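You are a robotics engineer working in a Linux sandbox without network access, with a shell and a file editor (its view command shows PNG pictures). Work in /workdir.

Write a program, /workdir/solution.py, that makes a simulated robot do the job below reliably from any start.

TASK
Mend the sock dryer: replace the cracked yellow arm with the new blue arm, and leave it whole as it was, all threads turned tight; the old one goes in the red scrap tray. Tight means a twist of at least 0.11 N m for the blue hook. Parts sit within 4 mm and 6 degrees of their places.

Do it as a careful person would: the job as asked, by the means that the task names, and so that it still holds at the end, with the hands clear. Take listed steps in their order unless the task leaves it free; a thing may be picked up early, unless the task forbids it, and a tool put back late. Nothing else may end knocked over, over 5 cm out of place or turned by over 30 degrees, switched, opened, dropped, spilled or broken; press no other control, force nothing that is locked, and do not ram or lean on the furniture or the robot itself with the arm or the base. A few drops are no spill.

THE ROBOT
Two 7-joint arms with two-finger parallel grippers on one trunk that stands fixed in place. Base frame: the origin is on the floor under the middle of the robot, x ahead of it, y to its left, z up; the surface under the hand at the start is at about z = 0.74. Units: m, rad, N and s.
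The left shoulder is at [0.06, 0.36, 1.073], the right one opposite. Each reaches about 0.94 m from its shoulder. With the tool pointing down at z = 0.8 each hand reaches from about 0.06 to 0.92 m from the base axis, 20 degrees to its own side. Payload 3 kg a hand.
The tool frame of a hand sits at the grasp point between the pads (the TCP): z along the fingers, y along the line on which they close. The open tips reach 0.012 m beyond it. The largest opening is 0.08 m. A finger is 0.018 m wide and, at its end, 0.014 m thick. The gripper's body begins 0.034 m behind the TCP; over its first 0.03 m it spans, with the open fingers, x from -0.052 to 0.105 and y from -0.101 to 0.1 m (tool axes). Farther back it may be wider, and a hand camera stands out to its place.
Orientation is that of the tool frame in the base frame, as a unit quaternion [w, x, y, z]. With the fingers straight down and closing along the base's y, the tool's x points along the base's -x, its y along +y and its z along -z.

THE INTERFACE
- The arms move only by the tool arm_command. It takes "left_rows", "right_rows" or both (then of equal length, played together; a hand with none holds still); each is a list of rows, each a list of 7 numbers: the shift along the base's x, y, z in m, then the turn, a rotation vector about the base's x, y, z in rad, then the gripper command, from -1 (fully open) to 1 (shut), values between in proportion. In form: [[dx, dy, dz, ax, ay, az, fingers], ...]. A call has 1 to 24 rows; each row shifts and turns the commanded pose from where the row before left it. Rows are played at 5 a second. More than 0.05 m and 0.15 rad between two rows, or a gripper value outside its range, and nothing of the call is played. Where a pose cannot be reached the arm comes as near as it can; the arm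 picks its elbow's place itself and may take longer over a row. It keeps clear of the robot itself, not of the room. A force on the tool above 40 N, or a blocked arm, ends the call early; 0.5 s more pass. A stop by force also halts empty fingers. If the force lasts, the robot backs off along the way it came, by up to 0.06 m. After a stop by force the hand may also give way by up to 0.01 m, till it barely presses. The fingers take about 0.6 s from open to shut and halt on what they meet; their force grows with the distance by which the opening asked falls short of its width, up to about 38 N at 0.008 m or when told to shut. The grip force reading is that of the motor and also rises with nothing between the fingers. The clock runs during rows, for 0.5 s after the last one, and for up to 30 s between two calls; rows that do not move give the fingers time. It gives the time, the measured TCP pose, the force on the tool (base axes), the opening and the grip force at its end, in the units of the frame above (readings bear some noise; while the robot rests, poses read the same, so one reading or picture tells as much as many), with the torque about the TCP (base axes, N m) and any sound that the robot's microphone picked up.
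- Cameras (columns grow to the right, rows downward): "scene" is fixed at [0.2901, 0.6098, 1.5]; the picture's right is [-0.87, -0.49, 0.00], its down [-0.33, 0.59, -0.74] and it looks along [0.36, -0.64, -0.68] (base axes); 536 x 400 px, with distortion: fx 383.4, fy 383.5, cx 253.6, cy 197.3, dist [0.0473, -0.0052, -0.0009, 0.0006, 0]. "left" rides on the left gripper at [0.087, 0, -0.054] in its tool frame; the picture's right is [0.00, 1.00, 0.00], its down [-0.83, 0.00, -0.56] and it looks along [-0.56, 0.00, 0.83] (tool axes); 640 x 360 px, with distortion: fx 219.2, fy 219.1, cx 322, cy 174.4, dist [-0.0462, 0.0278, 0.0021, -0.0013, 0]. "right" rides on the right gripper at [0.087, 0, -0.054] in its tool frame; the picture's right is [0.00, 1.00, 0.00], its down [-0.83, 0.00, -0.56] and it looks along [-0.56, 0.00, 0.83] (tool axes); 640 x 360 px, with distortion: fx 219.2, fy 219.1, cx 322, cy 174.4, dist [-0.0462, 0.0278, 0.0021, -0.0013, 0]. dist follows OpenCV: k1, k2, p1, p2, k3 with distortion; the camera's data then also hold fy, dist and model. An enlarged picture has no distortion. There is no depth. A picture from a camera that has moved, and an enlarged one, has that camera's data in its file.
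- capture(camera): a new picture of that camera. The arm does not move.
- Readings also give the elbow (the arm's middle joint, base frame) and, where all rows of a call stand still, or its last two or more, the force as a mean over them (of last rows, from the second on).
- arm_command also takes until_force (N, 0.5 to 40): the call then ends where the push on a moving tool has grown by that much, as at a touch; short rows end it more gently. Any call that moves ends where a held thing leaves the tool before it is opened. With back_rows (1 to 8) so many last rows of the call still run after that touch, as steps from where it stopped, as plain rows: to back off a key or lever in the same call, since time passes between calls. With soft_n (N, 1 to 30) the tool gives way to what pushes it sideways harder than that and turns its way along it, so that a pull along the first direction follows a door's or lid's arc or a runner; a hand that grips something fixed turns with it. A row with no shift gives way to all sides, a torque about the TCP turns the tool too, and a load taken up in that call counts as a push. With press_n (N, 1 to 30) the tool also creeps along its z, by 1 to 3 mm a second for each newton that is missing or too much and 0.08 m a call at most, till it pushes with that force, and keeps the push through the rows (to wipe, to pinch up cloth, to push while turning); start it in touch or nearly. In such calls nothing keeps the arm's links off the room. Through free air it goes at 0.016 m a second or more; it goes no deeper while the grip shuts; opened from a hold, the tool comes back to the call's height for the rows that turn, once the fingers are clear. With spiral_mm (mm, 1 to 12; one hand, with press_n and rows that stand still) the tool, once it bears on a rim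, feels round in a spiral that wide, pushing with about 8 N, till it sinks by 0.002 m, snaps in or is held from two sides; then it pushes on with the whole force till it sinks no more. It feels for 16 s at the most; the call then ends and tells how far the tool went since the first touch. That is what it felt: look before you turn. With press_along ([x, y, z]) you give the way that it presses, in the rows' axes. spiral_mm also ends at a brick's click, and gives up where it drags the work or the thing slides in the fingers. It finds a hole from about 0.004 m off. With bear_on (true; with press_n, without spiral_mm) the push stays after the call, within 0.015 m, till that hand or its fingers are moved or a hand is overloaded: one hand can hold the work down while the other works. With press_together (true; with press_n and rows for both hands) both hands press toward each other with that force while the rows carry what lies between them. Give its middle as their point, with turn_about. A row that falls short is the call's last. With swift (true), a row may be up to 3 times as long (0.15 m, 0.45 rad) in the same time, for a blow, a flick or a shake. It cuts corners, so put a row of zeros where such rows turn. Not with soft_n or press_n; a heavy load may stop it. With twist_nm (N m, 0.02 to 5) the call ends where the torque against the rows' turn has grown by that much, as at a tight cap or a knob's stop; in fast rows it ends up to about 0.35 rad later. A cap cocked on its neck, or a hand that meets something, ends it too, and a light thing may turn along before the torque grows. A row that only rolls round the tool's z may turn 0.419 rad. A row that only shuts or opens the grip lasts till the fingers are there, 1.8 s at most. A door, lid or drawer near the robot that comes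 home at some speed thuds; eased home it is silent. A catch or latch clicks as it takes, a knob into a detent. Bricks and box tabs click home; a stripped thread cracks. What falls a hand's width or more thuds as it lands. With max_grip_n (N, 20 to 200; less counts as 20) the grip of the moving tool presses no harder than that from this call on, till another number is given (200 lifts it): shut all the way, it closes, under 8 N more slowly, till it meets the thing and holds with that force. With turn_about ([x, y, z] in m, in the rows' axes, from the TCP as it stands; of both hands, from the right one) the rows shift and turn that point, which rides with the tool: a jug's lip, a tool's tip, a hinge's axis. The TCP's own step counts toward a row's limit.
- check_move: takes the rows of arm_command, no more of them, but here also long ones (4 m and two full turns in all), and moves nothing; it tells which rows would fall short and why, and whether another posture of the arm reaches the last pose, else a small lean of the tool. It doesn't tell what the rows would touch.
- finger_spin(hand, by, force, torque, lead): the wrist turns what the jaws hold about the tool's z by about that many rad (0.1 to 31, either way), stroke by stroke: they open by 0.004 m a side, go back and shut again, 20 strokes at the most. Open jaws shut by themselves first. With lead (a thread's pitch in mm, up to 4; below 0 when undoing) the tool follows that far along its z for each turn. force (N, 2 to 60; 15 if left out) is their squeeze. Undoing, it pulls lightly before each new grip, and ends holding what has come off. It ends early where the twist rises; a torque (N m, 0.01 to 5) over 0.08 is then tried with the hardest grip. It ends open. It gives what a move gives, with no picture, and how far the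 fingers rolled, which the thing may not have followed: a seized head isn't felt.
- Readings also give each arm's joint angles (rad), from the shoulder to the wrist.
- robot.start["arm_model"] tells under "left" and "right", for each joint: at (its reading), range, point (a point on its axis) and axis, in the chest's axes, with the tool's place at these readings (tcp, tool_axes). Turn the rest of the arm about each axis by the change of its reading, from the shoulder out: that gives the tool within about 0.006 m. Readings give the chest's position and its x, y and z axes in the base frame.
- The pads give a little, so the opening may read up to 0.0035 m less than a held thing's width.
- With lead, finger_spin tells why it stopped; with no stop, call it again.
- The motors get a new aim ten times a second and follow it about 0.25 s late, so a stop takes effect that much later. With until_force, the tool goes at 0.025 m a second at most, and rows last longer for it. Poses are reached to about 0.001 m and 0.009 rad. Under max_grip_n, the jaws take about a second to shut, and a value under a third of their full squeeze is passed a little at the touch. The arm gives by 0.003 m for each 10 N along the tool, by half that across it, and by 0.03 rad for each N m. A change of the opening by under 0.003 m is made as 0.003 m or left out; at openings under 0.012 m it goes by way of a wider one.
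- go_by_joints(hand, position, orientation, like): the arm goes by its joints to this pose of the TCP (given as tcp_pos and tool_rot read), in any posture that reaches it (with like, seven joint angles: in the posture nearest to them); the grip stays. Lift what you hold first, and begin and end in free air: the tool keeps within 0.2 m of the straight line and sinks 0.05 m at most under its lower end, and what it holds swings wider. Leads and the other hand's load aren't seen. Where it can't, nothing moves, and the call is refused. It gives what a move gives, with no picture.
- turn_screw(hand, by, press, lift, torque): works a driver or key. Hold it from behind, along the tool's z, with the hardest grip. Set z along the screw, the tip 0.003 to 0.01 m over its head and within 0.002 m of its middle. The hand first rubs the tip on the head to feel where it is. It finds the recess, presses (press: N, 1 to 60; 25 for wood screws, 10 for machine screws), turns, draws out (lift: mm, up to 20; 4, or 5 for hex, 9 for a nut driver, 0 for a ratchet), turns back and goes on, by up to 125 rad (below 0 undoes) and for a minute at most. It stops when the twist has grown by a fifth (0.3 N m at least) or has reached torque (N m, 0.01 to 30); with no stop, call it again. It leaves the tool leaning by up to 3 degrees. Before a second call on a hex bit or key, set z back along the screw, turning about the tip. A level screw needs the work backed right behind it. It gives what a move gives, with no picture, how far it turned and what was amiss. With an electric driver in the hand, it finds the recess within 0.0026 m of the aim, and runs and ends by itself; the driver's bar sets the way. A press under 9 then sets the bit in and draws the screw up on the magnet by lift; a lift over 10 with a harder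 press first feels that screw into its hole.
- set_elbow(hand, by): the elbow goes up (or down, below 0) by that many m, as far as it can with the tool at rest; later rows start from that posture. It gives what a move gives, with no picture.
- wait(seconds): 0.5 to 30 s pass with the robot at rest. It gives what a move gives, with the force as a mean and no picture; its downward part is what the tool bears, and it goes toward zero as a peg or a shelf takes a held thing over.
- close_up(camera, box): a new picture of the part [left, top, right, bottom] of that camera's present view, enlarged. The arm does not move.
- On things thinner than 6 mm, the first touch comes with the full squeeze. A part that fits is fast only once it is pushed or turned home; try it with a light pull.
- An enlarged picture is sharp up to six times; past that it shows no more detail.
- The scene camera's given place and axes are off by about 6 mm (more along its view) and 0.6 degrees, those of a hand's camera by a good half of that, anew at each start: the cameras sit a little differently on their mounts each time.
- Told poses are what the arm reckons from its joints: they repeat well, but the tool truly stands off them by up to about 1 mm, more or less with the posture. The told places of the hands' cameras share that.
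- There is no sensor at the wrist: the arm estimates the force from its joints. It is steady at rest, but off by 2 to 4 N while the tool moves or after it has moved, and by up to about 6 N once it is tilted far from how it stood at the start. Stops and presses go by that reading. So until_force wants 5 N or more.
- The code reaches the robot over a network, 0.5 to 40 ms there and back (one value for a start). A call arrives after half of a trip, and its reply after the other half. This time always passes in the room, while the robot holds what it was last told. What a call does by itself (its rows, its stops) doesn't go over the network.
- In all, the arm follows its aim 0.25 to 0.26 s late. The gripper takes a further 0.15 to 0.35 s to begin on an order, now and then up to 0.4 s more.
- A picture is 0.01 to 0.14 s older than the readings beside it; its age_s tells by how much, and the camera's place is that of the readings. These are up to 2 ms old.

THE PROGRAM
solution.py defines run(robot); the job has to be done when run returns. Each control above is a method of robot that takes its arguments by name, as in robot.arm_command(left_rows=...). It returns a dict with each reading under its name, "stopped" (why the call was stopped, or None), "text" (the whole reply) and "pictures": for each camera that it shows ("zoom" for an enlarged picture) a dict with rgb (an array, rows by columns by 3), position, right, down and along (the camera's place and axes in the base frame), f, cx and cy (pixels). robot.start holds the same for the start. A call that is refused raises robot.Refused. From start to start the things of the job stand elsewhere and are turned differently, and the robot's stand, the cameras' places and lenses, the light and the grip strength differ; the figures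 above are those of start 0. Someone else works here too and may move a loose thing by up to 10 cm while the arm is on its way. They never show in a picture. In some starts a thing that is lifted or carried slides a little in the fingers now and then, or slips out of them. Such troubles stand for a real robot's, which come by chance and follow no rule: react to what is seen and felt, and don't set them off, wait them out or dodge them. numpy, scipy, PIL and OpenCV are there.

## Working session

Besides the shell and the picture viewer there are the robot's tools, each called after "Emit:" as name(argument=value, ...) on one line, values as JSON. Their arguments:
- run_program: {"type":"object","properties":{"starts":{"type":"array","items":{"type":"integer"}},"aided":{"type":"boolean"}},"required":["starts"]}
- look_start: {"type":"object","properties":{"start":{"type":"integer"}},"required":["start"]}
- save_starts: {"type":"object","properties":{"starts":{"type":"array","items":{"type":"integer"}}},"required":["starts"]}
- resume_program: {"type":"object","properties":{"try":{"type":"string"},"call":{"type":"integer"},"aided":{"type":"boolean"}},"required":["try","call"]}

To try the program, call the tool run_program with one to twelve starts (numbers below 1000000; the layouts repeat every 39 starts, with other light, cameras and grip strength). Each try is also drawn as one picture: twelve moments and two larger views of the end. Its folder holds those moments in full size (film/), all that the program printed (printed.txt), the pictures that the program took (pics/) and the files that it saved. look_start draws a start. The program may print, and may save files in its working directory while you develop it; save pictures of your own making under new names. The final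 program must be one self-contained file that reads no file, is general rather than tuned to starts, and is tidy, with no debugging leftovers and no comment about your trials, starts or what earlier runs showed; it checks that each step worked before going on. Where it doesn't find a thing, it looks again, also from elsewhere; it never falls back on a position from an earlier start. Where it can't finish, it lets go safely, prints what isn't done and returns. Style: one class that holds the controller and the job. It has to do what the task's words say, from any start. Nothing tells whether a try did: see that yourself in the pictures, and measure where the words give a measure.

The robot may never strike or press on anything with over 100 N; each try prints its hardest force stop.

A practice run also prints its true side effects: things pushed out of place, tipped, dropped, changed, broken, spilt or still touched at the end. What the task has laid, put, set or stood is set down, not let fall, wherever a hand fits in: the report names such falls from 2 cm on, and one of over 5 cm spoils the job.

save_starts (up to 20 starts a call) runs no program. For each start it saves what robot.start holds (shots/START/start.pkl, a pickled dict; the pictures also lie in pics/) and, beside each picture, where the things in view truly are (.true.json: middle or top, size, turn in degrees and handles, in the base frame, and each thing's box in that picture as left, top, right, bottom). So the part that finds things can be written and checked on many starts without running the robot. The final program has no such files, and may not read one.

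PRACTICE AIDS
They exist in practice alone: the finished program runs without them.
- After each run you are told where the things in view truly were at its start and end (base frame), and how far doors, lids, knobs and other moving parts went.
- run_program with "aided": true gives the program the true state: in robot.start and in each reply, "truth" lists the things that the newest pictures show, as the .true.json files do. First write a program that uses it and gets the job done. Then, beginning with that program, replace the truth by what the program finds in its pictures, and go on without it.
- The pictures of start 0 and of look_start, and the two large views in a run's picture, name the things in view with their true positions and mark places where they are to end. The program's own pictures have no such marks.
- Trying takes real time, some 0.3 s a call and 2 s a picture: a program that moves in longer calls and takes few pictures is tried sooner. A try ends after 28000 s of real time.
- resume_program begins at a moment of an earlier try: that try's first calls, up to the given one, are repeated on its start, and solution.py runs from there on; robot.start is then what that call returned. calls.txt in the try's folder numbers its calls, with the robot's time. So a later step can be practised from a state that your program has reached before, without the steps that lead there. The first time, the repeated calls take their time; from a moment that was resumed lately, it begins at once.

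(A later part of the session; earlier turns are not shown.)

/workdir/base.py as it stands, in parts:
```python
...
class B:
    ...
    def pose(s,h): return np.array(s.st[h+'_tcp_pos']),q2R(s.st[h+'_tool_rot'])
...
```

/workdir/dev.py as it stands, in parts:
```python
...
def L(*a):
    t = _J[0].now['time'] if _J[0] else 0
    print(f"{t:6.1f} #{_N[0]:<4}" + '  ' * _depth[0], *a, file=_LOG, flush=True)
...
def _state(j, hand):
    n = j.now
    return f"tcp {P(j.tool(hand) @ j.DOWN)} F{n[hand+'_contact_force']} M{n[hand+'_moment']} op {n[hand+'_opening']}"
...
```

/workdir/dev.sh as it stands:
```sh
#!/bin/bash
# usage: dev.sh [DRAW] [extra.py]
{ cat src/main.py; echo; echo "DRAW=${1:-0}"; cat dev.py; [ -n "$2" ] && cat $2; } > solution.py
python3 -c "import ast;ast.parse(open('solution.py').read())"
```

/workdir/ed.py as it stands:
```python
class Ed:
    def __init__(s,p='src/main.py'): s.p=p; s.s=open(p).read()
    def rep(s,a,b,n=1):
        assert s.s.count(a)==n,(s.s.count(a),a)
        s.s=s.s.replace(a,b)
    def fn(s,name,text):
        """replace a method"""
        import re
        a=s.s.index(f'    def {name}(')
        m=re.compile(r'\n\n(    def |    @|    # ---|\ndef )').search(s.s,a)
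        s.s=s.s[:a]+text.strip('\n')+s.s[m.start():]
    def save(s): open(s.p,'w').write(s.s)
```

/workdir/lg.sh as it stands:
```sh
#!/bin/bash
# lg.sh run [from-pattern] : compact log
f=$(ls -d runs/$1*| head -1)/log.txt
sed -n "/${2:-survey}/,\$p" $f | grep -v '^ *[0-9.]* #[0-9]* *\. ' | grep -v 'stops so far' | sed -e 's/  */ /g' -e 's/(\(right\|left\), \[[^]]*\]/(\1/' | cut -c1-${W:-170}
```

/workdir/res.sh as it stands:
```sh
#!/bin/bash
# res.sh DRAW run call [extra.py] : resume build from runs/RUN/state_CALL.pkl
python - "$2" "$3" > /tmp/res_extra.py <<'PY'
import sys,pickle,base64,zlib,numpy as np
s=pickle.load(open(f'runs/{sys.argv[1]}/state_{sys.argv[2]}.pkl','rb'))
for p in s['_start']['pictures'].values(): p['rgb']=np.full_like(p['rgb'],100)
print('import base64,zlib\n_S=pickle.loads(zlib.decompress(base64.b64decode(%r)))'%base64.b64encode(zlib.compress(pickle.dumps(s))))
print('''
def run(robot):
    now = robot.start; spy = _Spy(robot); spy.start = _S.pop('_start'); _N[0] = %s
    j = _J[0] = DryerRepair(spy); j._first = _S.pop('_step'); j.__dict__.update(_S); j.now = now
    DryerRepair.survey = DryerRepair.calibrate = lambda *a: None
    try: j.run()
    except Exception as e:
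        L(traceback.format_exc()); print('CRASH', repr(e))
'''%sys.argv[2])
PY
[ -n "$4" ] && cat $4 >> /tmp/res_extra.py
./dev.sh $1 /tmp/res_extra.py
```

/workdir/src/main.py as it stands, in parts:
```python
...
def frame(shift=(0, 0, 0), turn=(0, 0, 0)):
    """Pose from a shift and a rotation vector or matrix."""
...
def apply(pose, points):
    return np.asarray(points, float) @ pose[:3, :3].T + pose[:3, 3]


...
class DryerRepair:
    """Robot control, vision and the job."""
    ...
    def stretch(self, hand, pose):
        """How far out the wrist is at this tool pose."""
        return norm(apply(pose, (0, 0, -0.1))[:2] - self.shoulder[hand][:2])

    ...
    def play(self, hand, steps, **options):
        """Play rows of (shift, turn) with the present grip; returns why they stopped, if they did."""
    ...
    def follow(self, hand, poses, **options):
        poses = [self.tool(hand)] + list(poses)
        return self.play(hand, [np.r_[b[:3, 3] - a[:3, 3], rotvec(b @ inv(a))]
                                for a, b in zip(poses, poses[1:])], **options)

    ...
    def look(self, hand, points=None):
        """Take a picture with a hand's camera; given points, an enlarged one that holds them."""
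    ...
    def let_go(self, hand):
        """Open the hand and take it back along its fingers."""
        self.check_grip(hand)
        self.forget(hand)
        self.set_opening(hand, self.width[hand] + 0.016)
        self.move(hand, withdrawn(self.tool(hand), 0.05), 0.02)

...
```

```bash
cd /workdir && cat /tmp/x.py; cat dev.py; cat drop.py; ls runs | tail -30
```

```text
DryerRepair.fit_hook = lambda self, name: (_ for _ in ()).throw(LookupError('stop'))
_follow = DryerRepair.follow
def _follow2(self, hand, poses, **o):
    if 'press_along' in o:
        self.look(hand); r = _follow(self, hand, poses, **o); L('after', _state(self, hand)); self.look(hand); return r
    return _follow(self, hand, poses, **o)
DryerRepair.follow = _follow2


# ======== development hooks (never part of the final file) ========
import functools, time, pickle, traceback, warnings; warnings.simplefilter('ignore')
_LOG = open('log.txt', 'w')
_depth = [0]
_J = [None]
def L(*a):
    t = _J[0].now['time'] if _J[0] else 0
    print(f"{t:6.1f} #{_N[0]:<4}" + '  ' * _depth[0], *a, file=_LOG, flush=True)
_N = [0]
def P(T):
    if T is None: return 'None'
    return f"[{T[0,3]*1e3:.1f} {T[1,3]*1e3:.1f} {T[2,3]*1e3:.1f} | {' '.join('%.1f'%v for v in Rotation.from_matrix(T[:3,:3]).as_euler('ZYX',degrees=True))}]"
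def F(x):
    if isinstance(x, np.ndarray) and x.shape == (4, 4): return P(x)
    if isinstance(x, np.ndarray): return str(x.round(4)) if x.size < 13 else f'arr{x.shape}'
    if isinstance(x, (float, np.floating)): return f'{x:.4f}'
    if isinstance(x, dict): return 'view'
    if callable(x): return 'f'
    if isinstance(x, (tuple, list)): return '(' + ', '.join(F(v) for v in x) + ')' if len(x) < 7 else f'list{len(x)}'
    return str(x)
def _state(j, hand):
    n = j.now
    return f"tcp {P(j.tool(hand) @ j.DOWN)} F{n[hand+'_contact_force']} M{n[hand+'_moment']} op {n[hand+'_opening']}"
def _trace(name, state=False, args=True, head=True):
    f = getattr(DryerRepair, name)
    @functools.wraps(f)
    def g(self, *a, **k):
        desc = name + '(' + (', '.join(F(v) for v in a) if args else '') + ')'
        if head: L('>', desc)
        _depth[0] += head
        try: r = f(self, *a, **k)
        except Exception as e:
            _depth[0] -= head; L('!', name, repr(e)); raise
        _depth[0] -= head
        if r is not None or state or not head:
            L('<', name if head else desc, '=', F(r), _state(self, a[0]) if state else '')
        return r
    setattr(DryerRepair, name, g)
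for n in 'take_off scrap fit_arm fit_lid fit_hook survey calibrate locate hunt pick_up put_aside put_down line_up find_socket let_down unscrew start_thread screw_on tighten hand_over fetch withdraw rake_out draw_rake'.split(): _trace(n)
for n in 'feel settle turn_hook is_fast regrip let_go twist tip_over turn_over'.split(): _trace(n, state=True, head=False)
for n in 'measure_dryer glance recognise free_place choose_grip plan_stroke is_scrapped is_fitted'.split(): _trace(n, args=False, head=False)
_trace('examine', args=False, head=False)
def _after(name, fn):
    f = getattr(DryerRepair, name)
    def g(self, *a, **k):
        pre = (dict(self.dryer), dict(self.held))
        r = f(self, *a, **k); fn(self, pre, *a); return r
    setattr(DryerRepair, name, g)
_after('solve_mount', lambda j, pre, h, *a: L('mount', h, P(inv(j.told_mount[h]) @ j.mount[h]), 'dryer', P(j.dryer[h])))
_after('measure_grip', lambda j, pre, h, *a: L('grip change(tool frame)', P(j.held[h][1] @ inv(pre[1][h][1])), 'now', P(j.tool(h) @ j.held[h][1])))
_fit = DryerRepair.fit
_K = [0]
def _fit2(self, models, poses, doubt, reach=0.008):
    x, shares = _fit(self, models, poses, doubt, reach)
    if DRAW in (1, 3):
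        for (view, pieces, colour, hiders), pose, sh in zip(models, poses(x), shares):
            im = np.clip(view['rgb'], 0, 255).astype(np.uint8).copy()
            pts, nrm = self.outline(view, pose, pieces, hiders)
            for u in self.pixels(view, apply(pose, pts)):
                cv2.circle(im, tuple(int(v) for v in u * 8), 7, (0, 255, 0), -1, cv2.LINE_AA, 3)
            cv2.putText(im, f'{sh:.2f}', (5, 350), 0, 0.6, (255, 0, 0), 2)
            cv2.imwrite(f'fit_{_N[0]:03d}_{_K[0]:03d}.jpg', im[..., ::-1]); _K[0] += 1
    return x, shares
DryerRepair.fit = _fit2
class _Spy:
    def __init__(s, r): s._r = r; s.start = r.start; s.Refused = r.Refused; s.last = {}
    def __getattr__(s, n):
        f = getattr(s._r, n)
        def g(**k):
            _N[0] += 1
            try: r = f(**k)
            except s.Refused as e:
                L('REFUSED', n, str(e)[:200]); raise
            if r.get('stopped'): L('STOP', r['stopped'][:90])
            if DRAW > 1 and n == 'arm_command':
                h = 'left' if 'left_rows' in k else 'right'
                L('      .', len(k[h + '_rows']), (np.sum(k[h + '_rows'], 0)[:3] * 1e3).round(1), '->', (np.array(r[h + '_tcp_pos']) * 1e3).round(1), r[h + '_contact_force'], r[h + '_moment'], r[h + '_opening'], h[0], np.round(r[h + '_joint angles'], 2).tolist())
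            if DRAW > 1 and n == 'go_by_joints':
                h = k['hand']; L('      . J', np.round(k['position'], 3), '->', (np.array(r[h + '_tcp_pos']) * 1e3).round(1), h[0], np.round(r[h + '_joint angles'], 2).tolist())
            extra = [l for l in r['text'].split('\n') if l and not l.startswith(('left_', 'right_', 'time', 'chest', 'stopped in', 'stops so far', 'right joints', 'left joints'))]
            if extra and n not in ('capture', 'close_up'): L('TEXT', extra)
            if n in ('capture', 'close_up') and r.get('truth'):
                tr = r['truth'] if isinstance(r['truth'], list) else r['truth']['things']
                for t in tr:
                    if 'centre' not in t: continue
                    key = t['name']; val = (t['centre'], t['yaw'], t.get('tilt'))
                    old = s.last.setdefault(key, [])
                    if val not in (old if key == 'blue arm' else old[-1:]):
                        old.append(val); L('   TRUTH', key, *val)
            return r
        return g
def run(robot):
    t0 = time.process_time()
    j = _J[0] = DryerRepair(_Spy(robot))
    try: j.run()
    except Exception as e:
        L(traceback.format_exc()); print('CRASH', repr(e))
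    L('cpu', time.process_time() - t0)
_top = [0, -1]
_bring0 = DryerRepair.bring
def _save(j):
    pickle.dump(dict({k: v for k, v in j.__dict__.items() if k not in ('robot', 'now', 'play')}, _step=_top[1], _start=j.robot.start), open(f'state_{_N[0]}.pkl', 'wb'))
def _bring1(self, *a):
    if _top[0] == 0:
        _top[1] += 1
        if _top[1] < getattr(self, '_first', 0): return
        _save(self)
    _top[0] += 1
    try: return _bring0(self, *a)
    finally: _top[0] -= 1
DryerRepair.bring = _bring1
_locate0 = DryerRepair.locate
def _locate1(self, hand, name):
    if name in self.lost: _save(self)
    return _locate0(self, hand, name)
DryerRepair.locate = _locate1
_so = DryerRepair.set_opening
def _so2(self, hand, width):
    _so(self, hand, width)
    if width in (0, 0.071): L('closed', self.opening(hand))
DryerRepair.set_opening = _so2

# ---- induced drops: DROPS = {step number: probability}
import os
_rng = [None]; _step = [-1]; _armed = [False]
_bring = DryerRepair.bring
def _bring2(self, *a):
    if _rng[0] is None: _rng[0] = np.random.default_rng(int(abs(self.robot.start['left_tcp_pos'][0] * 1e4)) + SEED)
    step = {'take_off': 0 if a[0] == 'hook' else 1, 'scrap': 2, 'fit_arm': 3, 'fit_lid': 4, 'fit_hook': 5}[a[1].__name__]
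    if step > _step[0]:
        _step[0] = step
        _armed[0] = a[0] if _rng[0].random() < DROPS.get(step, 0) else False
    return _bring(self, *a)
DryerRepair.bring = _bring2
_carry = DryerRepair.carry
def _carry2(self, hand, goal):
    if _armed[0] != self.held[hand][0] or norm(goal[:2, 3] - self.tool(hand)[:2, 3]) < 0.08: return _carry(self, hand, goal)
    _armed[0] = False
    def play(hand, steps, **o):
        del self.play
        k = int(_rng[0].integers(0, len(steps) - 1))
        if SEED >= 100:
            r = norm(self.tool(hand)[:2, 3] + np.cumsum(steps, 0)[:, :2] - self.dryer[hand][:2, 3], axis=1)
            ks = np.nonzero((r > 0.03) & (r < 0.16))[0]
            if len(ks): k = int(_rng[0].choice(ks))
        op = float(1 - (self.width[hand] + 0.014) / 0.04)
        rows = [[*map(float, s), 1.0 if i < k else op] for i, s in enumerate((list(steps) + [np.zeros(6)] * 3)[:k + 3])] + [[0.] * 6 + [op]] + [[0.] * 6 + [1.0]] * 3
        for i in range(0, len(rows), 24): self.now = self.robot.arm_command(**{hand + '_rows': rows[i:i + 24]})
        name, ih = self.held[hand]
        L('DROP', name, f'row {k}/{len(steps)} at', P(inv(frame(self.dryer[hand][:3, 3] - (0, 0, .081))) @ self.tool(hand) @ ih), 'hub', self.dryer[hand][:2, 3].round(3))
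        return None
    self.play = play
    return _carry(self, hand, goal)
DryerRepair.carry = _carry2
031_start27
031_start28
031_start29
032_start0
032_start13
032_start15
032_start21
032_start27
032_start28
033_start11
033_start13
033_start23
033_start25
033_start26
033_start34
034_start0
034_start15
034_start21
034_start27
035_start0
035_start15
035_start21
036_start100
036_start101
036_start102
036_start103
037_start15
038_start15
039_start15
040_start15
```

```bash
cd /workdir && cp src/main.py src/main_040.py && python - <<'E'
from ed import Ed
e=Ed()
e.rep("frame((-0.019, 0, 0.001), (0, 0.6, 0))","frame((-0.019, 0, 0.001), (0, 0.7, 0))")
e.rep("frame((-0.04, 0, 0), (0, 1.3, 0))","frame((-0.04, 0, 0), (0, 1.45, 0))")
e.save()
E
cat > /tmp/x.py <<'E'
DryerRepair.fit_hook = lambda self, name: (_ for _ in ()).throw(LookupError('stop'))
def _turn(self, hand, place):
    tool, foot, axis = self.tool(hand), apply(place, (-0.04, 0, 0)), place[:3, 1]
    hinge = apply(tool, (0.009, 0, 0.008))
    L('hinge', hinge - foot, 'axis', axis)
    self.look(hand)
    self.play(hand, [np.zeros(6)] * 4, press_n=10, press_along=[0, 0, -1]); L('pressed', _state(self, hand)); self.look(hand)
    tool = self.tool(hand); hinge = apply(tool, (0.009, 0, 0.008))
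    path = [frame(apply(frame(foot, angle * axis), hinge - foot), -max(0, angle - 0.45) * 0.6 * axis) @ frame(-hinge) @ tool for angle in np.linspace(0, 0.96, 25)[1:]]
    for k in range(0, 24, 6):
        self.follow(hand, path[k:k + 6]); L('arc', k, _state(self, hand)); self.look(hand)
    self.let_go(hand); self.look(hand)
    raise LookupError('stop')
DryerRepair.turn_over = _turn
DryerRepair.withdraw = lambda self: None
E
./res.sh 0 035_start15 214 /tmp/x.py
```

```text
(no output)
```

Emit:
resume_program(try="035_start15", call=214, aided=true)

```text
start 15: the program ran to its end; ended at 585 s after 134 calls; force stops 0; side effects: none; picture: runs/041_start15/film.png
truly, at the start (base frame, m): blue arm middle [0.68, -0.245, 0.785], turned -90.0 degrees; blue arm middle [0.762, -0.197, 0.785], turned -30.0 degrees; blue arm middle [0.762, -0.103, 0.785], turned 30.0 degrees; blue arm middle [0.68, -0.056, 0.785], turned 90.0 degrees; blue arm middle [0.673, -0.48, 0.797], turned 0.0 degrees; blue arm middle [0.598, -0.197, 0.785], turned -150.0 degrees; hub lid middle [0.68, -0.15, 0.83], turned -90.0 degrees; blue hook middle [0.68, -0.15, 0.882], turned -90.0 degrees; cracked yellow arm middle [0.598, -0.103, 0.785], turned 150.0 degrees; scrap tray top [0.68, 0.19, 0.744], turned -90.0 degrees
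truly, at the end (base frame, m): blue arm middle [0.68, -0.245, 0.784], turned -90.0 degrees; blue arm middle [0.762, -0.197, 0.784], turned -30.0 degrees; blue arm middle [0.762, -0.103, 0.784], turned 30.0 degrees; blue arm middle [0.68, -0.056, 0.784], turned 90.0 degrees; blue arm middle [0.598, -0.103, 0.785], turned 150.0 degrees; blue arm middle [0.598, -0.197, 0.784], turned -150.0 degrees; hub lid middle [0.554, -0.36, 0.749], turned -142.0 degrees; blue hook middle [0.621, -0.226, 0.783], turned -72.0 degrees; cracked yellow arm middle [0.678, 0.193, 0.749], turned 1.0 degrees; scrap tray top [0.68, 0.194, 0.744], turned -89.0 degrees
Trouble: the left hand cannot reach [ 0.503 -0.346  0.99 ].
Giving up: neither hand can get at the lid. Not done: put the lid back, screw the hook tight.
```

```bash
cd /workdir && W=230 ./lg.sh 041_start15 | tail -70
```

```text
(no output)
```

```bash
cd /workdir && cat lg.sh; cut -c1-230 runs/041_start15/log.txt | tail -70
```

```text
#!/bin/bash
# lg.sh run [from-pattern] : compact log
f=$(ls -d runs/$1*| head -1)/log.txt
sed -n "/${2:-survey}/,\$p" $f | grep -v '^ *[0-9.]* #[0-9]* *\. ' | grep -v 'stops so far' | sed -e 's/  */ /g' -e 's/(\(right\|left\), \[[^]]*\]/(\1/' | cut -c1-${W:-170}
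 486.6 #289        < draw_rake = False 
 486.6 #289        > scrap(old arm)
 486.6 #289          > fetch(old arm, f, left)
 486.6 #289            > hand_over(right, f)
 486.6 #290                 TRUTH cracked yellow arm [0.551, -0.459, 0.961] -180.0 0
 486.6 #290              < examine() = ([629.9 -458.7 994.4 | -179.8 -1.0 -0.3], 0.9011) 
 486.6 #290              grip change(tool frame) [0.7 -0.6 -0.2 | 0.0 0.1 0.1] now [629.9 -458.7 994.4 | -179.8 -1.0 -0.3]
 486.6 #290            < hand_over = False 
 486.6 #290            > put_aside(right, left)
 486.6 #290              < free_place() = [553.1 63.2 739.7 | -150.0 0.0 0.0] 
 500.1 #294                 TRUTH cracked yellow arm [0.573, 0.023, 0.832] -150.0 23
 500.1 #294              < examine() = ([646.5 64.9 832.4 | -150.1 -23.6 -0.1], 0.9438) 
 500.1 #294              grip change(tool frame) [-0.5 0.5 -0.7 | 0.0 0.2 0.1] now [646.5 64.9 832.4 | -150.1 -23.6 -0.1]
 500.1 #295              > put_down(right, [553.1 63.2 739.7 | -150.0 0.0 0.0])
 504.1 #298                STOP stopped in row 12 (right hand): the force on the tool changed by as much as was asked; the
 507.1 #299                STOP stopped in row 2 (right hand): the force on the tool changed by as much as was asked; the 
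 508.1 #299                < feel(right, [551.2 10.2 803.4 | -149.9 -22.6 -180.0], 5) = 0.0078 tcp [552.0 9.9 811.1 | 30.3 22.3 0.1] F[0.0, 0.7, -0.7] M[-0.22, 0.19, 0.02] op 0.0099
 509.8 #301                STOP stopped in row 21 (right hand): the force on the tool changed by as much as was asked; the
 516.9 #302                < tip_over(right, [553.1 63.2 739.7 | -150.0 0.0 0.0]) = None tcp [518.7 68.9 839.3 | 30.0 -0.4 -0.6] F[0.1, 1.3, -0.6] M[-0.17, 0.07, -0.01] op 0.0279
 516.9 #302            > locate(left, old arm)
 523.8 #306                 TRUTH cracked yellow arm [0.571, 0.028, 0.745] -151.0 90
 523.8 #306              < glance() = ([626.5 93.4 744.9 | -153.2 0.1 90.0], 0.5281) 
 523.8 #306            < choose_grip() = (left, ([110.0 7.0 -6.0 | -180.0 0.0 -90.0], 0.0120)) 
 523.8 #306            > pick_up(left, old arm, ([110.0 7.0 -6.0 | -180.0 0.0 -90.0], 0.0120))
 530.9 #310              < examine() = ([621.7 96.7 743.5 | -150.8 0.4 90.0], 0.7731) 
 535.4 #316              < settle(left, [528.4 37.6 779.8 | 29.2 -0.4 -180.0]) = None tcp [528.2 37.2 779.5 | -151.0 0.6 0.4] F[-0.3, -0.7, 0.7] M[0.29, 0.05, 0.02] op 0.034
 538.0 #317              < feel(left, [528.6 37.7 749.8 | 29.2 -0.4 -180.0]) = 0.0026 tcp [528.4 37.7 752.4 | -151.0 0.5 0.0] F[-2.0, -1.5, 4.8] M[0.05, -0.13, 0.01] op 0.0337
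 540.8 #319              closed 0.0109
 542.5 #320            < feel(left, [528.4 38.1 767.4 | 29.4 -0.4 179.9], 15) = 0.0030 tcp [528.0 38.5 764.5 | -150.6 0.5 0.0] F[-2.4, -0.8, 0.1] M[0.23, -0.24, -0.08] op 0.0109
 542.5 #320          < fetch = left 
 550.7 #324             TRUTH cracked yellow arm [0.679, 0.19, 0.812] 0.0 90
 550.7 #324          < examine() = ([601.6 155.2 810.3 | -0.1 -0.4 90.2], 0.9019) 
 550.7 #324          grip change(tool frame) [0.4 -0.1 -1.7 | 0.1 -0.7 -0.2] now [601.6 155.2 810.3 | -0.1 -0.4 90.2]
 550.7 #325          < glance() = ([681.2 189.2 742.9 | 0.3 -0.1 0.4], 0.9833) 
 550.7 #325          > put_down(left, [680.2 189.5 743.7 | 0.0 0.0 0.0])
 553.0 #328            STOP stopped in row 13 (left hand): the force on the tool changed by as much as was asked; the 
 556.1 #329            STOP stopped in row 2 (left hand): the force on the tool changed by as much as was asked; the c
 557.1 #329            < feel(left, [712.0 161.1 748.6 | -179.9 -0.8 -179.8], 5) = 0.0077 tcp [711.5 161.4 756.3 | -0.0 0.6 -0.1] F[0.7, 0.2, 0.9] M[0.3, 0.05, 0.17] op 0.0109
 560.1 #331            < let_go(left) = None tcp [711.4 161.4 805.5 | -0.0 0.6 -0.1] F[-1.3, 0.5, 0.7] M[0.07, -0.2, 0.06] op 0.0269
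 560.1 #331        > locate(left, old arm)
 563.4 #334             TRUTH cracked yellow arm [0.678, 0.193, 0.749] 1.0 90
 563.4 #334             TRUTH red scrap tray [0.68, 0.194, 0.755] -89.0 0
 563.4 #334          < glance() = ([602.9 156.5 747.9 | 0.6 -0.3 90.1], 0.6207) 
 563.4 #334        > locate(left, tray)
 563.4 #335          < glance() = ([677.3 194.5 742.7 | 1.2 -0.1 -0.1], 0.8000) 
 563.4 #335        < is_scrapped() = True 
 563.4 #335        > locate(right, lid)
 568.4 #338          < glance() = ([554.5 -360.6 757.6 | 128.4 -0.6 -179.8], 1.0000) 
 568.4 #338      < choose_grip() = (left, ([18.4 -4.9 1.0 | 165.0 40.1 0.0], 0.0770)) 
 570.5 #339      > pick_up(left, lid, ([18.4 -4.9 1.0 | 165.0 40.1 0.0], 0.0770))
 572.4 #341        REFUSED go_by_joints it found no way there; nothing moved
 577.8 #343        TEXT ['left hand out of reach, approached as far as the arm can: row 2 (row 2: the arm would meet the other arm; short by 0.015 m and 0.07 rad)']
 578.7 #344        TEXT ['left hand out of reach, approached as far as the arm can: row 1 (row 1: the arm would meet the other arm; short by 0.01 m and 0.052 rad)']
 579.4 #345        TEXT ['left hand out of reach, approached as far as the arm can: row 1 (row 1: the arm would meet the other arm; short by 0.01 m and 0.052 rad)']
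 580.1 #345      ! pick_up RuntimeError('the left hand cannot reach [ 0.503 -0.346  0.99 ]')
 580.1 #345    ! fetch RuntimeError('the left hand cannot reach [ 0.503 -0.346  0.99 ]')
 580.1 #345  ! fit_lid RuntimeError('the left hand cannot reach [ 0.503 -0.346  0.99 ]')
 580.1 #345  > locate(right, lid)
 585.1 #348    < glance() = ([554.3 -360.7 757.6 | 149.3 -0.7 -180.0], 1.0000) 
 585.1 #348  < is_fitted() = False 
 585.1 #348  > fit_lid(lid)
 585.1 #348    > fetch(lid, f, right)
 585.1 #348      < choose_grip() = None 
 585.1 #348      > rake_out(lid)
 585.1 #348        < choose_grip() = (left, ([45.0 7.0 -6.0 | -180.0 0.0 -90.0], 0.0120)) 
 585.1 #348        < plan_stroke() = None 
 585.1 #348        < plan_stroke() = None 
 585.1 #348      ! rake_out LookupError('neither hand can get at the lid')
 585.1 #348    ! fetch LookupError('neither hand can get at the lid')
 585.1 #348  ! fit_lid LookupError('neither hand can get at the lid')
```

```bash
cd /workdir && cut -c1-200 runs/041_start15/log.txt | head -75
```

```text
 350.6 #214  > locate(right, lid)
 350.6 #215       TRUTH blue arm [0.68, -0.245, 0.784] -90.0 2
 350.6 #215       TRUTH blue arm [0.762, -0.197, 0.784] -30.0 1
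 350.6 #215       TRUTH blue arm [0.762, -0.103, 0.784] 30.0 1
 350.6 #215       TRUTH blue arm [0.68, -0.056, 0.784] 90.0 1
 350.6 #215       TRUTH blue arm [0.598, -0.103, 0.785] 150.0 1
 350.6 #215       TRUTH blue arm [0.598, -0.197, 0.784] -150.0 1
 350.6 #215       TRUTH hub lid [0.637, -0.321, 0.749] -119.0 180
 350.6 #215       TRUTH blue hook [0.621, -0.226, 0.783] -72.0 0
 350.6 #215       TRUTH cracked yellow arm [0.677, 0.165, 0.749] 173.0 90
 350.6 #215       TRUTH leaflet [0.979, -0.229, 0.873] -90.0 0
 350.6 #215    < glance() = ([637.3 -321.6 757.5 | -5.8 0.2 180.0], 1.0000) 
 350.6 #215  < is_fitted() = False 
 350.6 #215  > fit_lid(lid)
 350.6 #215    > fetch(lid, f, right)
 350.6 #215      < choose_grip() = None 
 350.6 #215      > rake_out(lid)
 350.6 #215        < choose_grip() = (left, ([110.0 7.0 -6.0 | 0.0 0.0 90.0], 0.0120)) 
 350.6 #215        < plan_stroke() = ([489.1 -266.8 812.7 | 0.0 0.0 0.0], [489.1 -347.8 812.7 | 0.0 0.0 0.0], [639.2 -392.0 757.8 | -177.2 -0.2 180.0]) 
 350.6 #215        > locate(left, old arm)
 359.7 #218             TRUTH red scrap tray [0.68, 0.19, 0.755] -90.0 0
 359.7 #218          < glance() = ([759.9 189.7 750.1 | 173.4 0.1 90.0], 0.7000) 
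 359.7 #218        > fetch(old arm, f, right)
 359.7 #218          < choose_grip() = (left, ([79.5 7.0 -55.0 | -90.0 90.0 0.0], 0.0120)) 
 359.7 #218          > pick_up(left, old arm, ([79.5 7.0 -55.0 | -90.0 90.0 0.0], 0.0120))
 366.7 #222            < examine() = ([759.4 189.2 750.2 | 172.9 0.6 90.2], 0.6770) 
 370.5 #227            < settle(left, [673.4 144.6 786.6 | -97.1 -0.2 -179.4]) = None tcp [673.0 144.5 786.5 | 83.2 0.1 -0.5] F[-2.2, -1.0, -0.7] M[0.16, -0.2, 0.01] op 0.034
 373.1 #228            < feel(left, [673.7 144.4 756.6 | -97.1 -0.2 -179.4]) = 0.0003 tcp [673.7 144.3 756.8 | 82.6 -0.0 -0.5] F[-0.8, -1.2, -1.0] M[0.15, -0.19, 0.04] op 0.034
 375.7 #230            closed 0.0119
 377.4 #231          < feel(left, [673.6 144.2 772.3 | -97.4 0.0 -179.5], 15) = 0.0002 tcp [673.5 144.4 772.2 | 82.6 -0.0 -0.5] F[-1.1, -0.4, -0.3] M[0.13, -0.08, -0.03] op 0.0119
 377.4 #231          > hand_over(left, f)
 377.4 #232               TRUTH cracked yellow arm [0.677, 0.165, 0.764] 173.0 90
 377.4 #232            < examine() = ([759.4 189.7 763.9 | 173.1 0.3 90.7], 0.7011) 
 377.4 #232            grip change(tool frame) [-0.1 -0.3 0.4 | -0.5 0.5 -0.2] now [759.4 189.7 763.9 | 173.1 0.3 90.7]
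 389.3 #236               TRUTH cracked yellow arm [0.51, 0.023, 0.976] -17.0 28
 389.3 #236            < examine() = ([431.7 30.0 1007.1 | -17.2 0.2 27.7], 0.4833) 
 389.3 #238            < examine() = ([430.8 21.8 1006.5 | -14.5 0.9 30.4], 0.5198) 
 389.3 #238            grip change(tool frame) [-1.2 0.4 0.3 | -0.1 -0.5 -0.1] now [431.7 30.0 1007.1 | -17.2 0.2 27.7]
 393.9 #240            < examine() = ([431.7 29.7 1006.7 | -17.3 0.3 28.3], 0.8140) 
 393.9 #240            grip change(tool frame) [0.1 0.2 -0.0 | -0.1 0.7 0.2] now [431.7 29.7 1006.7 | -17.3 0.3 28.3]
 393.9 #240            > pick_up(right, old arm, ([114.0 0.0 -7.0 | -0.0 0.0 180.0], 0.0100))
 396.6 #243                 TRUTH cracked yellow arm [0.51, 0.022, 0.976] -17.0 28
 396.6 #243              < examine() = ([431.6 29.9 1006.9 | -17.2 0.3 28.5], 0.7821) 
 401.0 #249              < settle(right, [537.4 -14.3 1026.5 | -17.2 0.3 -151.5]) = None tcp [536.9 -14.5 1026.1 | 162.7 -0.2 -28.4] F[-1.0, 0.1, -1.6] M[0.17, -0.12, 0.0] op 0.032
 403.5 #250              < feel(right, [541.5 -0.6 1000.1 | -17.2 0.3 -151.5]) = 0.0005 tcp [541.5 -1.0 999.9 | 162.8 -0.3 -28.4] F[-0.6, 0.1, 0.0] M[0.09, -0.08, 0.08] op 0.032
 406.4 #252              closed 0.0099
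 409.4 #254            < let_go(left) = None tcp [530.5 80.9 984.1 | -108.3 -62.6 0.6] F[-1.6, -3.2, -0.5] M[0.24, 0.03, 0.07] op 0.0279
 410.4 #255          < hand_over = True 
 415.0 #256        < fetch = right 
 415.0 #256        > draw_rake(right, lid)
 415.0 #256          < plan_stroke() = ([489.1 -266.8 812.7 | 0.0 0.0 0.0], [489.1 -347.8 812.7 | 0.0 0.0 0.0], [639.2 -392.0 757.8 | -177.2 -0.2 180.0]) 
 424.5 #259             TRUTH cracked yellow arm [0.566, -0.267, 0.878] 0.0 0
 424.5 #259          < examine() = ([487.5 -266.5 910.3 | -0.4 -0.7 0.1], 0.6957) 
 424.5 #261          < examine() = ([487.4 -267.1 910.2 | -0.1 -0.8 0.0], 0.7500) 
 424.5 #261          grip change(tool frame) [-1.2 -0.0 0.9 | 0.0 1.0 -0.2] now [487.5 -266.5 910.3 | -0.4 -0.7 0.1]
 429.1 #267          < settle(right, [604.6 -266.9 896.6 | 0.0 1.0 -179.8]) = None tcp [605.2 -266.9 896.3 | -179.7 -0.9 -0.3] F[0.1, 0.9, -1.5] M[-0.09, 0.08, 0.08] op 0.0099
 435.2 #269          < feel(right, [604.6 -266.9 806.6 | 0.0 1.0 -179.8], 6) = 0.0011 tcp [605.1 -267.0 807.5 | 179.8 -0.7 -0.1] F[-1.0, -0.6, -0.2] M[0.01, -0.03, -0.05] op 0.0099
 440.3 #270          < feel(right, [604.6 -347.9 807.6 | 0.0 1.0 -179.8], 7) = 0.0002 tcp [604.7 -348.0 807.7 | -179.8 -0.9 0.1] F[-0.7, 0.4, -0.9] M[-0.1, -0.12, 0.05] op 0.0099
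 446.3 #272          < feel(right, [604.7 -348.0 897.7 | 0.2 0.9 179.9], 15) = 0.0007 tcp [604.9 -347.7 898.3 | -179.8 -0.9 0.1] F[0.2, 0.9, -1.6] M[-0.12, -0.09, -0.09] op 0.0099
 446.3 #272        < draw_rake = True 
 446.3 #272        > locate(right, lid)
 454.1 #276             TRUTH hub lid [0.639, -0.392, 0.749] -107.0 180
 454.1 #276             TRUTH cracked yellow arm [0.632, -0.291, 0.962] 177.0 0
 454.1 #276          < glance() = ([639.9 -392.7 757.3 | -177.4 -0.4 179.8], 1.0000) 
 454.1 #276        < choose_grip() = None 
 454.1 #276        > draw_rake(right, lid)
 454.1 #276          < plan_stroke() = ([832.2 -439.1 812.7 | 165.0 0.0 0.0], [715.2 -439.1 812.7 | 165.0 0.0 0.0], [563.8 -358.5 757.8 | 79.7 -0.4 -179.8]) 
 462.3 #279             TRUTH cracked yellow arm [0.757, -0.419, 0.88] 165.0 1
 462.3 #279          < examine() = ([831.8 -439.8 914.0 | 164.8 0.5 -0.3], 0.9101) 
 462.3 #279          grip change(tool frame) [0.1 0.1 -0.5 | 0.0 -0.3 -0.1] now [831.8 -439.8 914.0 | 164.8 0.5 -0.3]
 463.1 #280          < settle(right, [720.8 -409.3 896.1 | 165.0 0.7 -179.8]) = None tcp [720.7 -409.5 896.4 | -15.1 -0.8 -0.2] F[-0.7, 0.9, -0.7] M[-0.03, -0.13, -0.05] op 0.0099
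 469.1 #282          < feel(right, [720.8 -409.3 806.1 | 165.0 0.7 -179.8], 6) = 0.0010 tcp [720.9 -409.1 805.1 | -15.1 -0.8 -0.2] F[-0.3, 0.4, -0.7] M[-0.04, -0.08, 0.03] op 0.0099
 476.6 #284          < feel(right, [603.8 -409.3 807.1 | 165.0 0.7 -179.8], 7) = 0.0013 tcp [603.2 -409.0 808.2 | -15.2 -0.3 -0.3] F[-0.1, 0.0, -1.6] M[0.09, 0.08, -0.03] op 0.0099
 482.6 #286          < feel(right, [603.2 -409.0 898.2 | 164.8 0.3 -179.7], 15) = 0.0006 tcp [603.2 -409.4 898.7 | -15.2 -0.3 -0.3] F[-2.1, 1.5, -1.9] M[-0.08, -0.14, -0.11] op 0.0099
 482.6 #286        < draw_rake = True 
```

```bash
cd /workdir && python - <<'E'
from ed import Ed
e=Ed()
e.rep("frame((-0.019, 0, 0.001), (0, 0.7, 0))","frame((-0.019, 0, 0.001), (0, 0.6, 0))")
e.rep("frame((-0.04, 0, 0), (0, 1.45, 0))","frame((-0.04, 0, 0), (0, 1.35, 0))")
e.rep("""        if not 0.2 < self.stretch(hand, pose) < self.REACH + 0.04:
            return None
        model, side = self.robot.start["arm_model"][hand], self.SIDE[hand]
""","""        model, side = self.robot.start["arm_model"][hand], self.SIDE[hand]
        if not 0.2 < self.stretch(hand, pose) < self.REACH + 0.04 or side * pose[1, 3] < -0.28:
            return None
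""")
e.save()
E
./res.sh 0 035_start15 214 /tmp/x.py
```

```text
(no output)
```

Emit:
resume_program(try="035_start15", call=214, aided=true)

```text
start 15: the program ran to its end; ended at 403 s after 43 calls; force stops 0; side effects: none; picture: runs/042_start15/film.png
truly, at the start (base frame, m): blue arm middle [0.68, -0.245, 0.785], turned -90.0 degrees; blue arm middle [0.762, -0.197, 0.785], turned -30.0 degrees; blue arm middle [0.762, -0.103, 0.785], turned 30.0 degrees; blue arm middle [0.68, -0.056, 0.785], turned 90.0 degrees; blue arm middle [0.673, -0.48, 0.797], turned 0.0 degrees; blue arm middle [0.598, -0.197, 0.785], turned -150.0 degrees; hub lid middle [0.68, -0.15, 0.83], turned -90.0 degrees; blue hook middle [0.68, -0.15, 0.882], turned -90.0 degrees; cracked yellow arm middle [0.598, -0.103, 0.785], turned 150.0 degrees; scrap tray top [0.68, 0.19, 0.744], turned -90.0 degrees
truly, at the end (base frame, m): blue arm middle [0.68, -0.245, 0.784], turned -90.0 degrees; blue arm middle [0.762, -0.197, 0.784], turned -30.0 degrees; blue arm middle [0.762, -0.103, 0.784], turned 30.0 degrees; blue arm middle [0.68, -0.056, 0.784], turned 90.0 degrees; blue arm middle [0.598, -0.103, 0.785], turned 150.0 degrees; blue arm middle [0.598, -0.197, 0.784], turned -150.0 degrees; hub lid middle [0.561, -0.387, 0.749], turned 124.0 degrees; blue hook middle [0.621, -0.226, 0.783], turned -72.0 degrees; cracked yellow arm middle [0.677, 0.165, 0.749], turned 173.0 degrees; scrap tray top [0.68, 0.19, 0.744], turned -90.0 degrees; leaflet middle [0.979, -0.229, 0.873], turned -90.0 degrees
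Giving up: stop. Not done: put the lid back, screw the hook tight.
```

```bash
cd /workdir && cut -c1-200 runs/042_start15/log.txt | tail -50
```

```text
 350.6 #215       TRUTH blue hook [0.621, -0.226, 0.783] -72.0 0
 350.6 #215       TRUTH cracked yellow arm [0.677, 0.165, 0.749] 173.0 90
 350.6 #215       TRUTH leaflet [0.979, -0.229, 0.873] -90.0 0
 350.6 #215    < glance() = ([637.2 -321.6 757.5 | -5.8 0.2 -180.0], 1.0000) 
 350.6 #215  < is_fitted() = False 
 350.6 #215  > fit_lid(lid)
 350.6 #215    > fetch(lid, f, right)
 350.6 #215      < choose_grip() = (right, ([-0.0 -19.0 1.0 | 90.0 34.4 -0.0], 0.0770)) 
 350.6 #215      > pick_up(right, lid, ([-0.0 -19.0 1.0 | 90.0 34.4 -0.0], 0.0770))
 357.0 #219        < examine() = ([637.0 -321.2 758.1 | 174.0 -0.2 -180.0], 0.9942) 
 361.3 #225        < settle(right, [633.3 -356.9 781.8 | 83.9 -34.4 -179.8]) = None tcp [633.2 -356.5 781.7 | -96.1 34.4 -0.2] F[-1.2, 0.2, -0.3] M[0.16, -0.13, 0.03] op 0.0799
 363.9 #226        < feel(right, [635.0 -340.1 757.1 | 83.9 -34.4 -179.8]) = 0.0005 tcp [635.4 -340.4 757.0 | -96.1 34.4 -0.2] F[-1.2, 0.2, -1.0] M[0.04, -0.15, 0.08] op 0.0799
 366.9 #228        closed 0.0731
 369.0 #229      < feel(right, [620.8 -357.5 758.8 | 83.9 -34.3 -179.6]) = 0.0009 tcp [621.1 -357.4 759.7 | -96.1 34.3 -0.2] F[-0.4, 1.1, -1.2] M[0.05, 0.07, -0.09] op 0.0731
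 370.8 #230      < feel(right, [621.1 -357.4 774.7 | 83.9 -34.3 -179.8], 15) = 0.0004 tcp [620.8 -357.1 774.7 | -96.1 34.3 -0.4] F[-1.6, 1.2, -2.1] M[-0.02, -0.21, -0.07] op 0.0731
 370.8 #230      > hand_over(right, f)
 370.8 #231           TRUTH blue arm [0.68, -0.245, 0.784] -90.0 1
 370.8 #231           TRUTH hub lid [0.623, -0.336, 0.767] -116.0 179
 370.8 #231        < examine() = ([623.3 -336.4 776.2 | 174.0 0.0 179.9], 1.0000) 
 370.8 #231        grip change(tool frame) [1.3 0.3 0.7 | -0.1 0.2 -0.3] now [623.3 -336.4 776.2 | 174.0 0.0 179.9]
 370.8 #231      < hand_over = False 
 370.8 #231      > put_aside(right, right)
 370.8 #231        < free_place() = [553.1 -381.8 739.7 | -30.0 0.0 0.0] 
 384.1 #236           TRUTH hub lid [0.507, -0.355, 0.837] 93.0 102
 384.1 #236        < examine() = ([514.4 -359.4 839.0 | 60.6 -1.2 -102.8], 0.3210) 
 384.1 #237           TRUTH hub lid [0.507, -0.355, 0.837] 94.0 102
 384.1 #238           TRUTH hub lid [0.507, -0.355, 0.837] 93.0 102
 384.1 #238        < examine() = ([514.9 -359.4 832.7 | 61.7 -1.4 -80.9], 0.3187) 
 384.1 #238        grip change(tool frame) [0.0 -0.0 0.0 | 0.0 0.0 0.0] now [514.1 -359.0 839.1 | 60.6 -1.2 -102.6]
 384.1 #239        > put_down(right, [553.1 -381.8 739.7 | -30.0 0.0 0.0])
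 387.5 #242          STOP stopped in row 13 (right hand): the force on the tool changed by as much as was asked; the
 390.5 #243          STOP stopped in row 2 (right hand): the force on the tool changed by as much as was asked; the 
 391.4 #243          < feel(right, [510.0 -356.9 791.8 | -29.1 43.2 -178.6], 5) = 0.0069 tcp [509.8 -356.9 798.7 | 151.4 -43.3 -1.8] F[-1.7, 0.3, -0.6] M[-0.03, 0.04, -0.06] op 0.0731
 391.4 #243          hinge [-0.0076344   0.00461702  0.04700795] axis [0.5       0.8660254 0.       ]
 391.4 #244             TRUTH hub lid [0.508, -0.356, 0.776] 94.0 103
 392.8 #245          pressed tcp [510.1 -357.1 798.7 | 151.4 -43.4 -1.9] F[-4.1, 0.3, 8.7] M[0.02, 0.04, -0.05] op 0.0731
 394.5 #247          arc 0 tcp [520.3 -362.5 798.4 | 151.6 -43.3 -2.0] F[-2.4, 0.9, 4.7] M[0.08, -0.04, 0.0] op 0.0731
 394.5 #248             TRUTH hub lid [0.518, -0.361, 0.776] 94.0 103
 396.3 #249          arc 6 tcp [529.5 -368.5 798.2 | 151.1 -42.5 -1.9] F[-3.6, 2.1, 9.3] M[-0.09, 0.17, -0.01] op 0.0731
 396.3 #250             TRUTH hub lid [0.528, -0.367, 0.776] 95.0 103
 398.0 #251          arc 12 tcp [536.8 -372.3 789.8 | 151.2 -34.2 -1.2] F[-0.5, -0.3, -1.6] M[0.0, 0.05, -0.07] op 0.0728
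 398.0 #252             TRUTH hub lid [0.541, -0.375, 0.768] 123.0 130
 399.8 #253          arc 18 tcp [544.0 -377.0 784.0 | 151.3 -25.8 -1.0] F[0.0, -0.5, -1.6] M[0.03, 0.1, 0.0] op 0.0728
 399.8 #254             TRUTH hub lid [0.551, -0.381, 0.763] 126.0 138
 402.6 #256          < let_go(right) = None tcp [562.1 -388.1 829.0 | 151.3 -25.8 -1.2] F[-1.2, -0.3, -1.3] M[0.0, 0.06, 0.06] op 0.0799
 402.6 #257             TRUTH hub lid [0.561, -0.387, 0.749] 124.0 180
 402.6 #257        ! put_down LookupError('stop')
 402.6 #257      ! put_aside LookupError('stop')
 402.6 #257    ! fetch LookupError('stop')
 402.6 #257  ! fit_lid LookupError('stop')
```

```bash
cd /workdir && python - <<'E'
from ed import Ed
e=Ed()
e.rep("frame((-0.04, 0, 0), (0, 1.35, 0))","frame((-0.04, 0, 0), (0, 1.43, 0))")
e.save()
E
cat > /tmp/x.py <<'E'
DryerRepair.fit_hook = lambda self, name: (_ for _ in ()).throw(LookupError('stop'))
def _turn(self, hand, place):
    tool, foot, axis = self.tool(hand), apply(place, (-0.04, 0, 0)), place[:3, 1]
    self.look(hand)
    for n in (12, 18, 25):
        self.play(hand, [np.zeros(6)] * 3 + [np.r_[place[:3, 0] * 0.0015, 0, 0, 0]] * 10, press_n=n, press_along=[0, 0, -1]); L('pressed', n, _state(self, hand)); self.look(hand); self.look(hand)
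        if self.tool(hand)[2, 3] < tool[2, 3] - 0.003: break
    self.let_go(hand); self.look(hand)
    raise LookupError('stop')
DryerRepair.turn_over = _turn
DryerRepair.withdraw = lambda self: None
E
./res.sh 0 035_start15 214 /tmp/x.py
```

```text
(no output)
```

Emit:
resume_program(try="035_start15", call=214, aided=true)

```text
start 15: the program ran to its end; ended at 455 s after 75 calls; force stops 0; side effects: none; picture: runs/043_start15/film.png
truly, at the start (base frame, m): blue arm middle [0.68, -0.245, 0.785], turned -90.0 degrees; blue arm middle [0.762, -0.197, 0.785], turned -30.0 degrees; blue arm middle [0.762, -0.103, 0.785], turned 30.0 degrees; blue arm middle [0.68, -0.056, 0.785], turned 90.0 degrees; blue arm middle [0.673, -0.48, 0.797], turned 0.0 degrees; blue arm middle [0.598, -0.197, 0.785], turned -150.0 degrees; hub lid middle [0.68, -0.15, 0.83], turned -90.0 degrees; blue hook middle [0.68, -0.15, 0.882], turned -90.0 degrees; cracked yellow arm middle [0.598, -0.103, 0.785], turned 150.0 degrees; scrap tray top [0.68, 0.19, 0.744], turned -90.0 degrees
truly, at the end (base frame, m): blue arm middle [0.68, -0.245, 0.784], turned -90.0 degrees; blue arm middle [0.762, -0.197, 0.784], turned -30.0 degrees; blue arm middle [0.762, -0.103, 0.784], turned 30.0 degrees; blue arm middle [0.68, -0.056, 0.784], turned 90.0 degrees; blue arm middle [0.598, -0.103, 0.785], turned 150.0 degrees; blue arm middle [0.598, -0.197, 0.784], turned -150.0 degrees; hub lid middle [0.68, -0.151, 0.83], turned 140.0 degrees; blue hook middle [0.621, -0.226, 0.783], turned -72.0 degrees; cracked yellow arm middle [0.677, 0.165, 0.749], turned 173.0 degrees; scrap tray top [0.68, 0.19, 0.744], turned -90.0 degrees; leaflet middle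 [0.979, -0.229, 0.873], turned -90.0 degrees
Trouble: the lid slipped out of the right hand.
Giving up: stop. Not done: screw the hook tight.
```

```bash
cd /workdir && cut -c1-200 runs/043_start15/log.txt | tail -32
```

```text
 407.2 #253  < is_fitted() = False 
 407.2 #253  > fit_lid(lid)
 407.2 #253    > fetch(lid, f, right)
 407.2 #253      < choose_grip() = (right, ([0.0 0.0 19.5 | 180.0 0.0 180.0], 0.0320)) 
 407.2 #253      > pick_up(right, lid, ([0.0 0.0 19.5 | 180.0 0.0 180.0], 0.0320))
 417.3 #257        < examine() = ([541.9 -377.1 740.0 | 58.0 0.4 0.2], 0.9622) 
 420.2 #261        < settle(right, [542.2 -376.9 789.5 | -122.0 -0.4 179.8]) = None tcp [542.3 -377.2 789.3 | 58.0 0.5 0.4] F[-0.2, -0.3, -0.8] M[-0.05, -0.11, 0.11] op 0.0537
 422.8 #262        < feel(right, [542.0 -377.0 759.5 | -122.0 -0.4 179.8]) = 0.0003 tcp [541.9 -377.2 759.7 | 58.0 0.2 0.1] F[-0.2, -0.2, -1.0] M[0.13, 0.01, 0.17] op 0.0537
 425.6 #264        closed 0.0309
 427.3 #265      < feel(right, [542.0 -377.2 774.7 | -122.0 -0.2 179.9], 15) = 0.0006 tcp [542.0 -376.8 774.3 | 58.0 0.2 0.1] F[-0.1, 0.1, -2.5] M[-0.01, 0.09, 0.0] op 0.0309
 427.3 #265    < fetch = right 
 427.3 #265    > line_up(right, [0.0 0.0 0.0 | 0.0 0.0 0.0], 0.0430)
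 434.9 #269         TRUTH hub lid [0.681, -0.15, 0.89] 140.0 1
 434.9 #269         TRUTH red scrap tray [0.68, 0.19, 0.755] -90.0 0
 434.9 #269      < examine() = ([680.4 -150.3 880.8 | 150.2 -0.4 0.6], 0.6923) 
 434.9 #271      < examine() = ([680.5 -150.3 881.1 | 150.7 -0.4 0.5], 0.6923) 
 434.9 #271      grip change(tool frame) [0.1 -0.1 0.1 | -0.0 -0.2 -0.0] now [680.4 -150.3 880.8 | 150.2 -0.4 0.6]
 435.9 #273         TRUTH hub lid [0.68, -0.151, 0.885] 140.0 0
 435.9 #273      < measure_dryer() = [680.1 -150.6 820.7 | 149.9 0.0 0.0] 
 440.3 #279      < settle(right, [680.0 -150.7 883.6 | -30.1 0.0 -180.0], [ 0.     -0.0001  0.0199]) = None tcp [680.2 -150.9 883.9 | 149.7 0.1 -0.1] F[-2.0, -1.4, -1.3] M[0.08, -0.21, -0.06] op 0.030
 440.3 #279    > let_down(right, [0.0 0.0 0.0 | 0.0 0.0 0.0])
 440.3 #280      STOP stopped in row 14 (right hand): the force on the tool changed by as much as was asked; the
 444.4 #281      < feel(right, [680.2 -150.9 837.6 | -30.3 -0.1 -179.9], 6) = 0.0031 tcp [680.4 -150.8 840.7 | 149.8 0.2 -0.2] F[0.9, 0.4, 4.4] M[-0.1, 0.02, -0.03] op 0.0309
 447.9 #283    < let_go(right) = None tcp [679.3 -151.0 887.6 | 149.7 0.1 -0.1] F[-0.4, -0.8, -0.8] M[0.23, -0.06, -0.11] op 0.0469
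 447.9 #283  > locate(right, lid)
 453.2 #286       TRUTH hub lid [0.68, -0.151, 0.83] 140.0 0
 453.2 #286    < glance() = ([679.8 -151.1 820.9 | 149.8 0.2 -0.2], 1.0000) 
 453.2 #287  < examine() = ([679.7 -150.7 821.4 | 149.8 -0.1 0.1], 0.9375) 
 453.2 #287  < is_fitted() = True 
 453.2 #287  > locate(right, hook)
 454.8 #289    < glance() = ([620.8 -226.1 739.8 | 107.8 0.1 -0.1], 0.8871) 
 454.8 #289  < is_fitted() = False 
```

```bash
cd /workdir && cut -c1-200 runs/043_start15/log.txt | sed -n '30,62p'
```

```text
 366.7 #226      > put_aside(right, right)
 366.7 #226        < free_place() = [553.1 -381.8 739.7 | -30.0 0.0 0.0] 
 380.4 #231           TRUTH hub lid [0.51, -0.356, 0.84] 86.0 98
 380.4 #231        < examine() = ([518.2 -361.5 840.9 | 60.3 -2.3 -96.5], 0.2822) 
 380.4 #232           TRUTH hub lid [0.51, -0.356, 0.839] 86.0 98
 380.4 #233           TRUTH hub lid [0.51, -0.356, 0.84] 86.0 98
 380.4 #233        < examine() = ([518.2 -361.4 840.9 | 60.9 -2.2 -97.1], 0.2883) 
 380.4 #233        grip change(tool frame) [0.0 -0.0 0.0 | 0.0 0.0 0.0] now [517.1 -361.2 840.9 | 60.3 -2.3 -98.4]
 380.4 #234        > put_down(right, [553.1 -381.8 739.7 | -30.0 0.0 0.0])
 383.8 #237          STOP stopped in row 13 (right hand): the force on the tool changed by as much as was asked; the
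 386.9 #238          STOP stopped in row 2 (right hand): the force on the tool changed by as much as was asked; the 
 387.8 #238          < feel(right, [513.4 -358.9 793.1 | -27.8 47.8 -177.0], 5) = 0.0062 tcp [513.7 -359.2 799.3 | 152.0 -47.8 -2.8] F[-0.2, 0.0, -2.0] M[0.0, 0.13, 0.15] op 0.0724
 387.8 #239             TRUTH hub lid [0.511, -0.357, 0.777] 88.0 99
 391.0 #240          pressed 12 tcp [529.0 -367.3 799.8 | 151.9 -47.7 -2.7] F[-1.1, 0.4, 12.5] M[-0.25, 0.11, 0.0] op 0.0724
 391.0 #241             TRUTH hub lid [0.524, -0.364, 0.779] 29.0 78
 391.0 #243          STOP stopped in row 10 (right hand): the held thing left the tool; the commanded pose is now th
 393.4 #243          pressed 18 tcp [533.5 -370.9 793.3 | 152.2 -47.8 -3.1] F[-1.5, -0.7, -0.7] M[-0.08, 0.04, -0.1] op 0.0707
 393.4 #244             TRUTH hub lid [0.542, -0.377, 0.749] 48.0 0
 393.4 #245          ! let_go RuntimeError('the lid slipped out of the right hand')
 393.4 #245        ! put_down RuntimeError('the lid slipped out of the right hand')
 393.4 #245      ! put_aside RuntimeError('the lid slipped out of the right hand')
 393.4 #245    ! fetch RuntimeError('the lid slipped out of the right hand')
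 393.4 #245  ! fit_lid RuntimeError('the lid slipped out of the right hand')
 393.4 #245  > locate(right, lid)
 393.4 #245    > hunt(right, lid, [ 0.5303 -0.369   0.7709])
 407.2 #253      < recognise() = ([542.5 -377.1 739.9 | -2.9 0.7 -0.2], 0.9359) 
 407.2 #253    < hunt = ([542.5 -377.1 739.9 | -2.9 0.7 -0.2], 0.9359) 
 407.2 #253  < is_fitted() = False 
 407.2 #253  > fit_lid(lid)
 407.2 #253    > fetch(lid, f, right)
 407.2 #253      < choose_grip() = (right, ([0.0 0.0 19.5 | 180.0 0.0 180.0], 0.0320)) 
 407.2 #253      > pick_up(right, lid, ([0.0 0.0 19.5 | 180.0 0.0 180.0], 0.0320))
 417.3 #257        < examine() = ([541.9 -377.1 740.0 | 58.0 0.4 0.2], 0.9622) 
```

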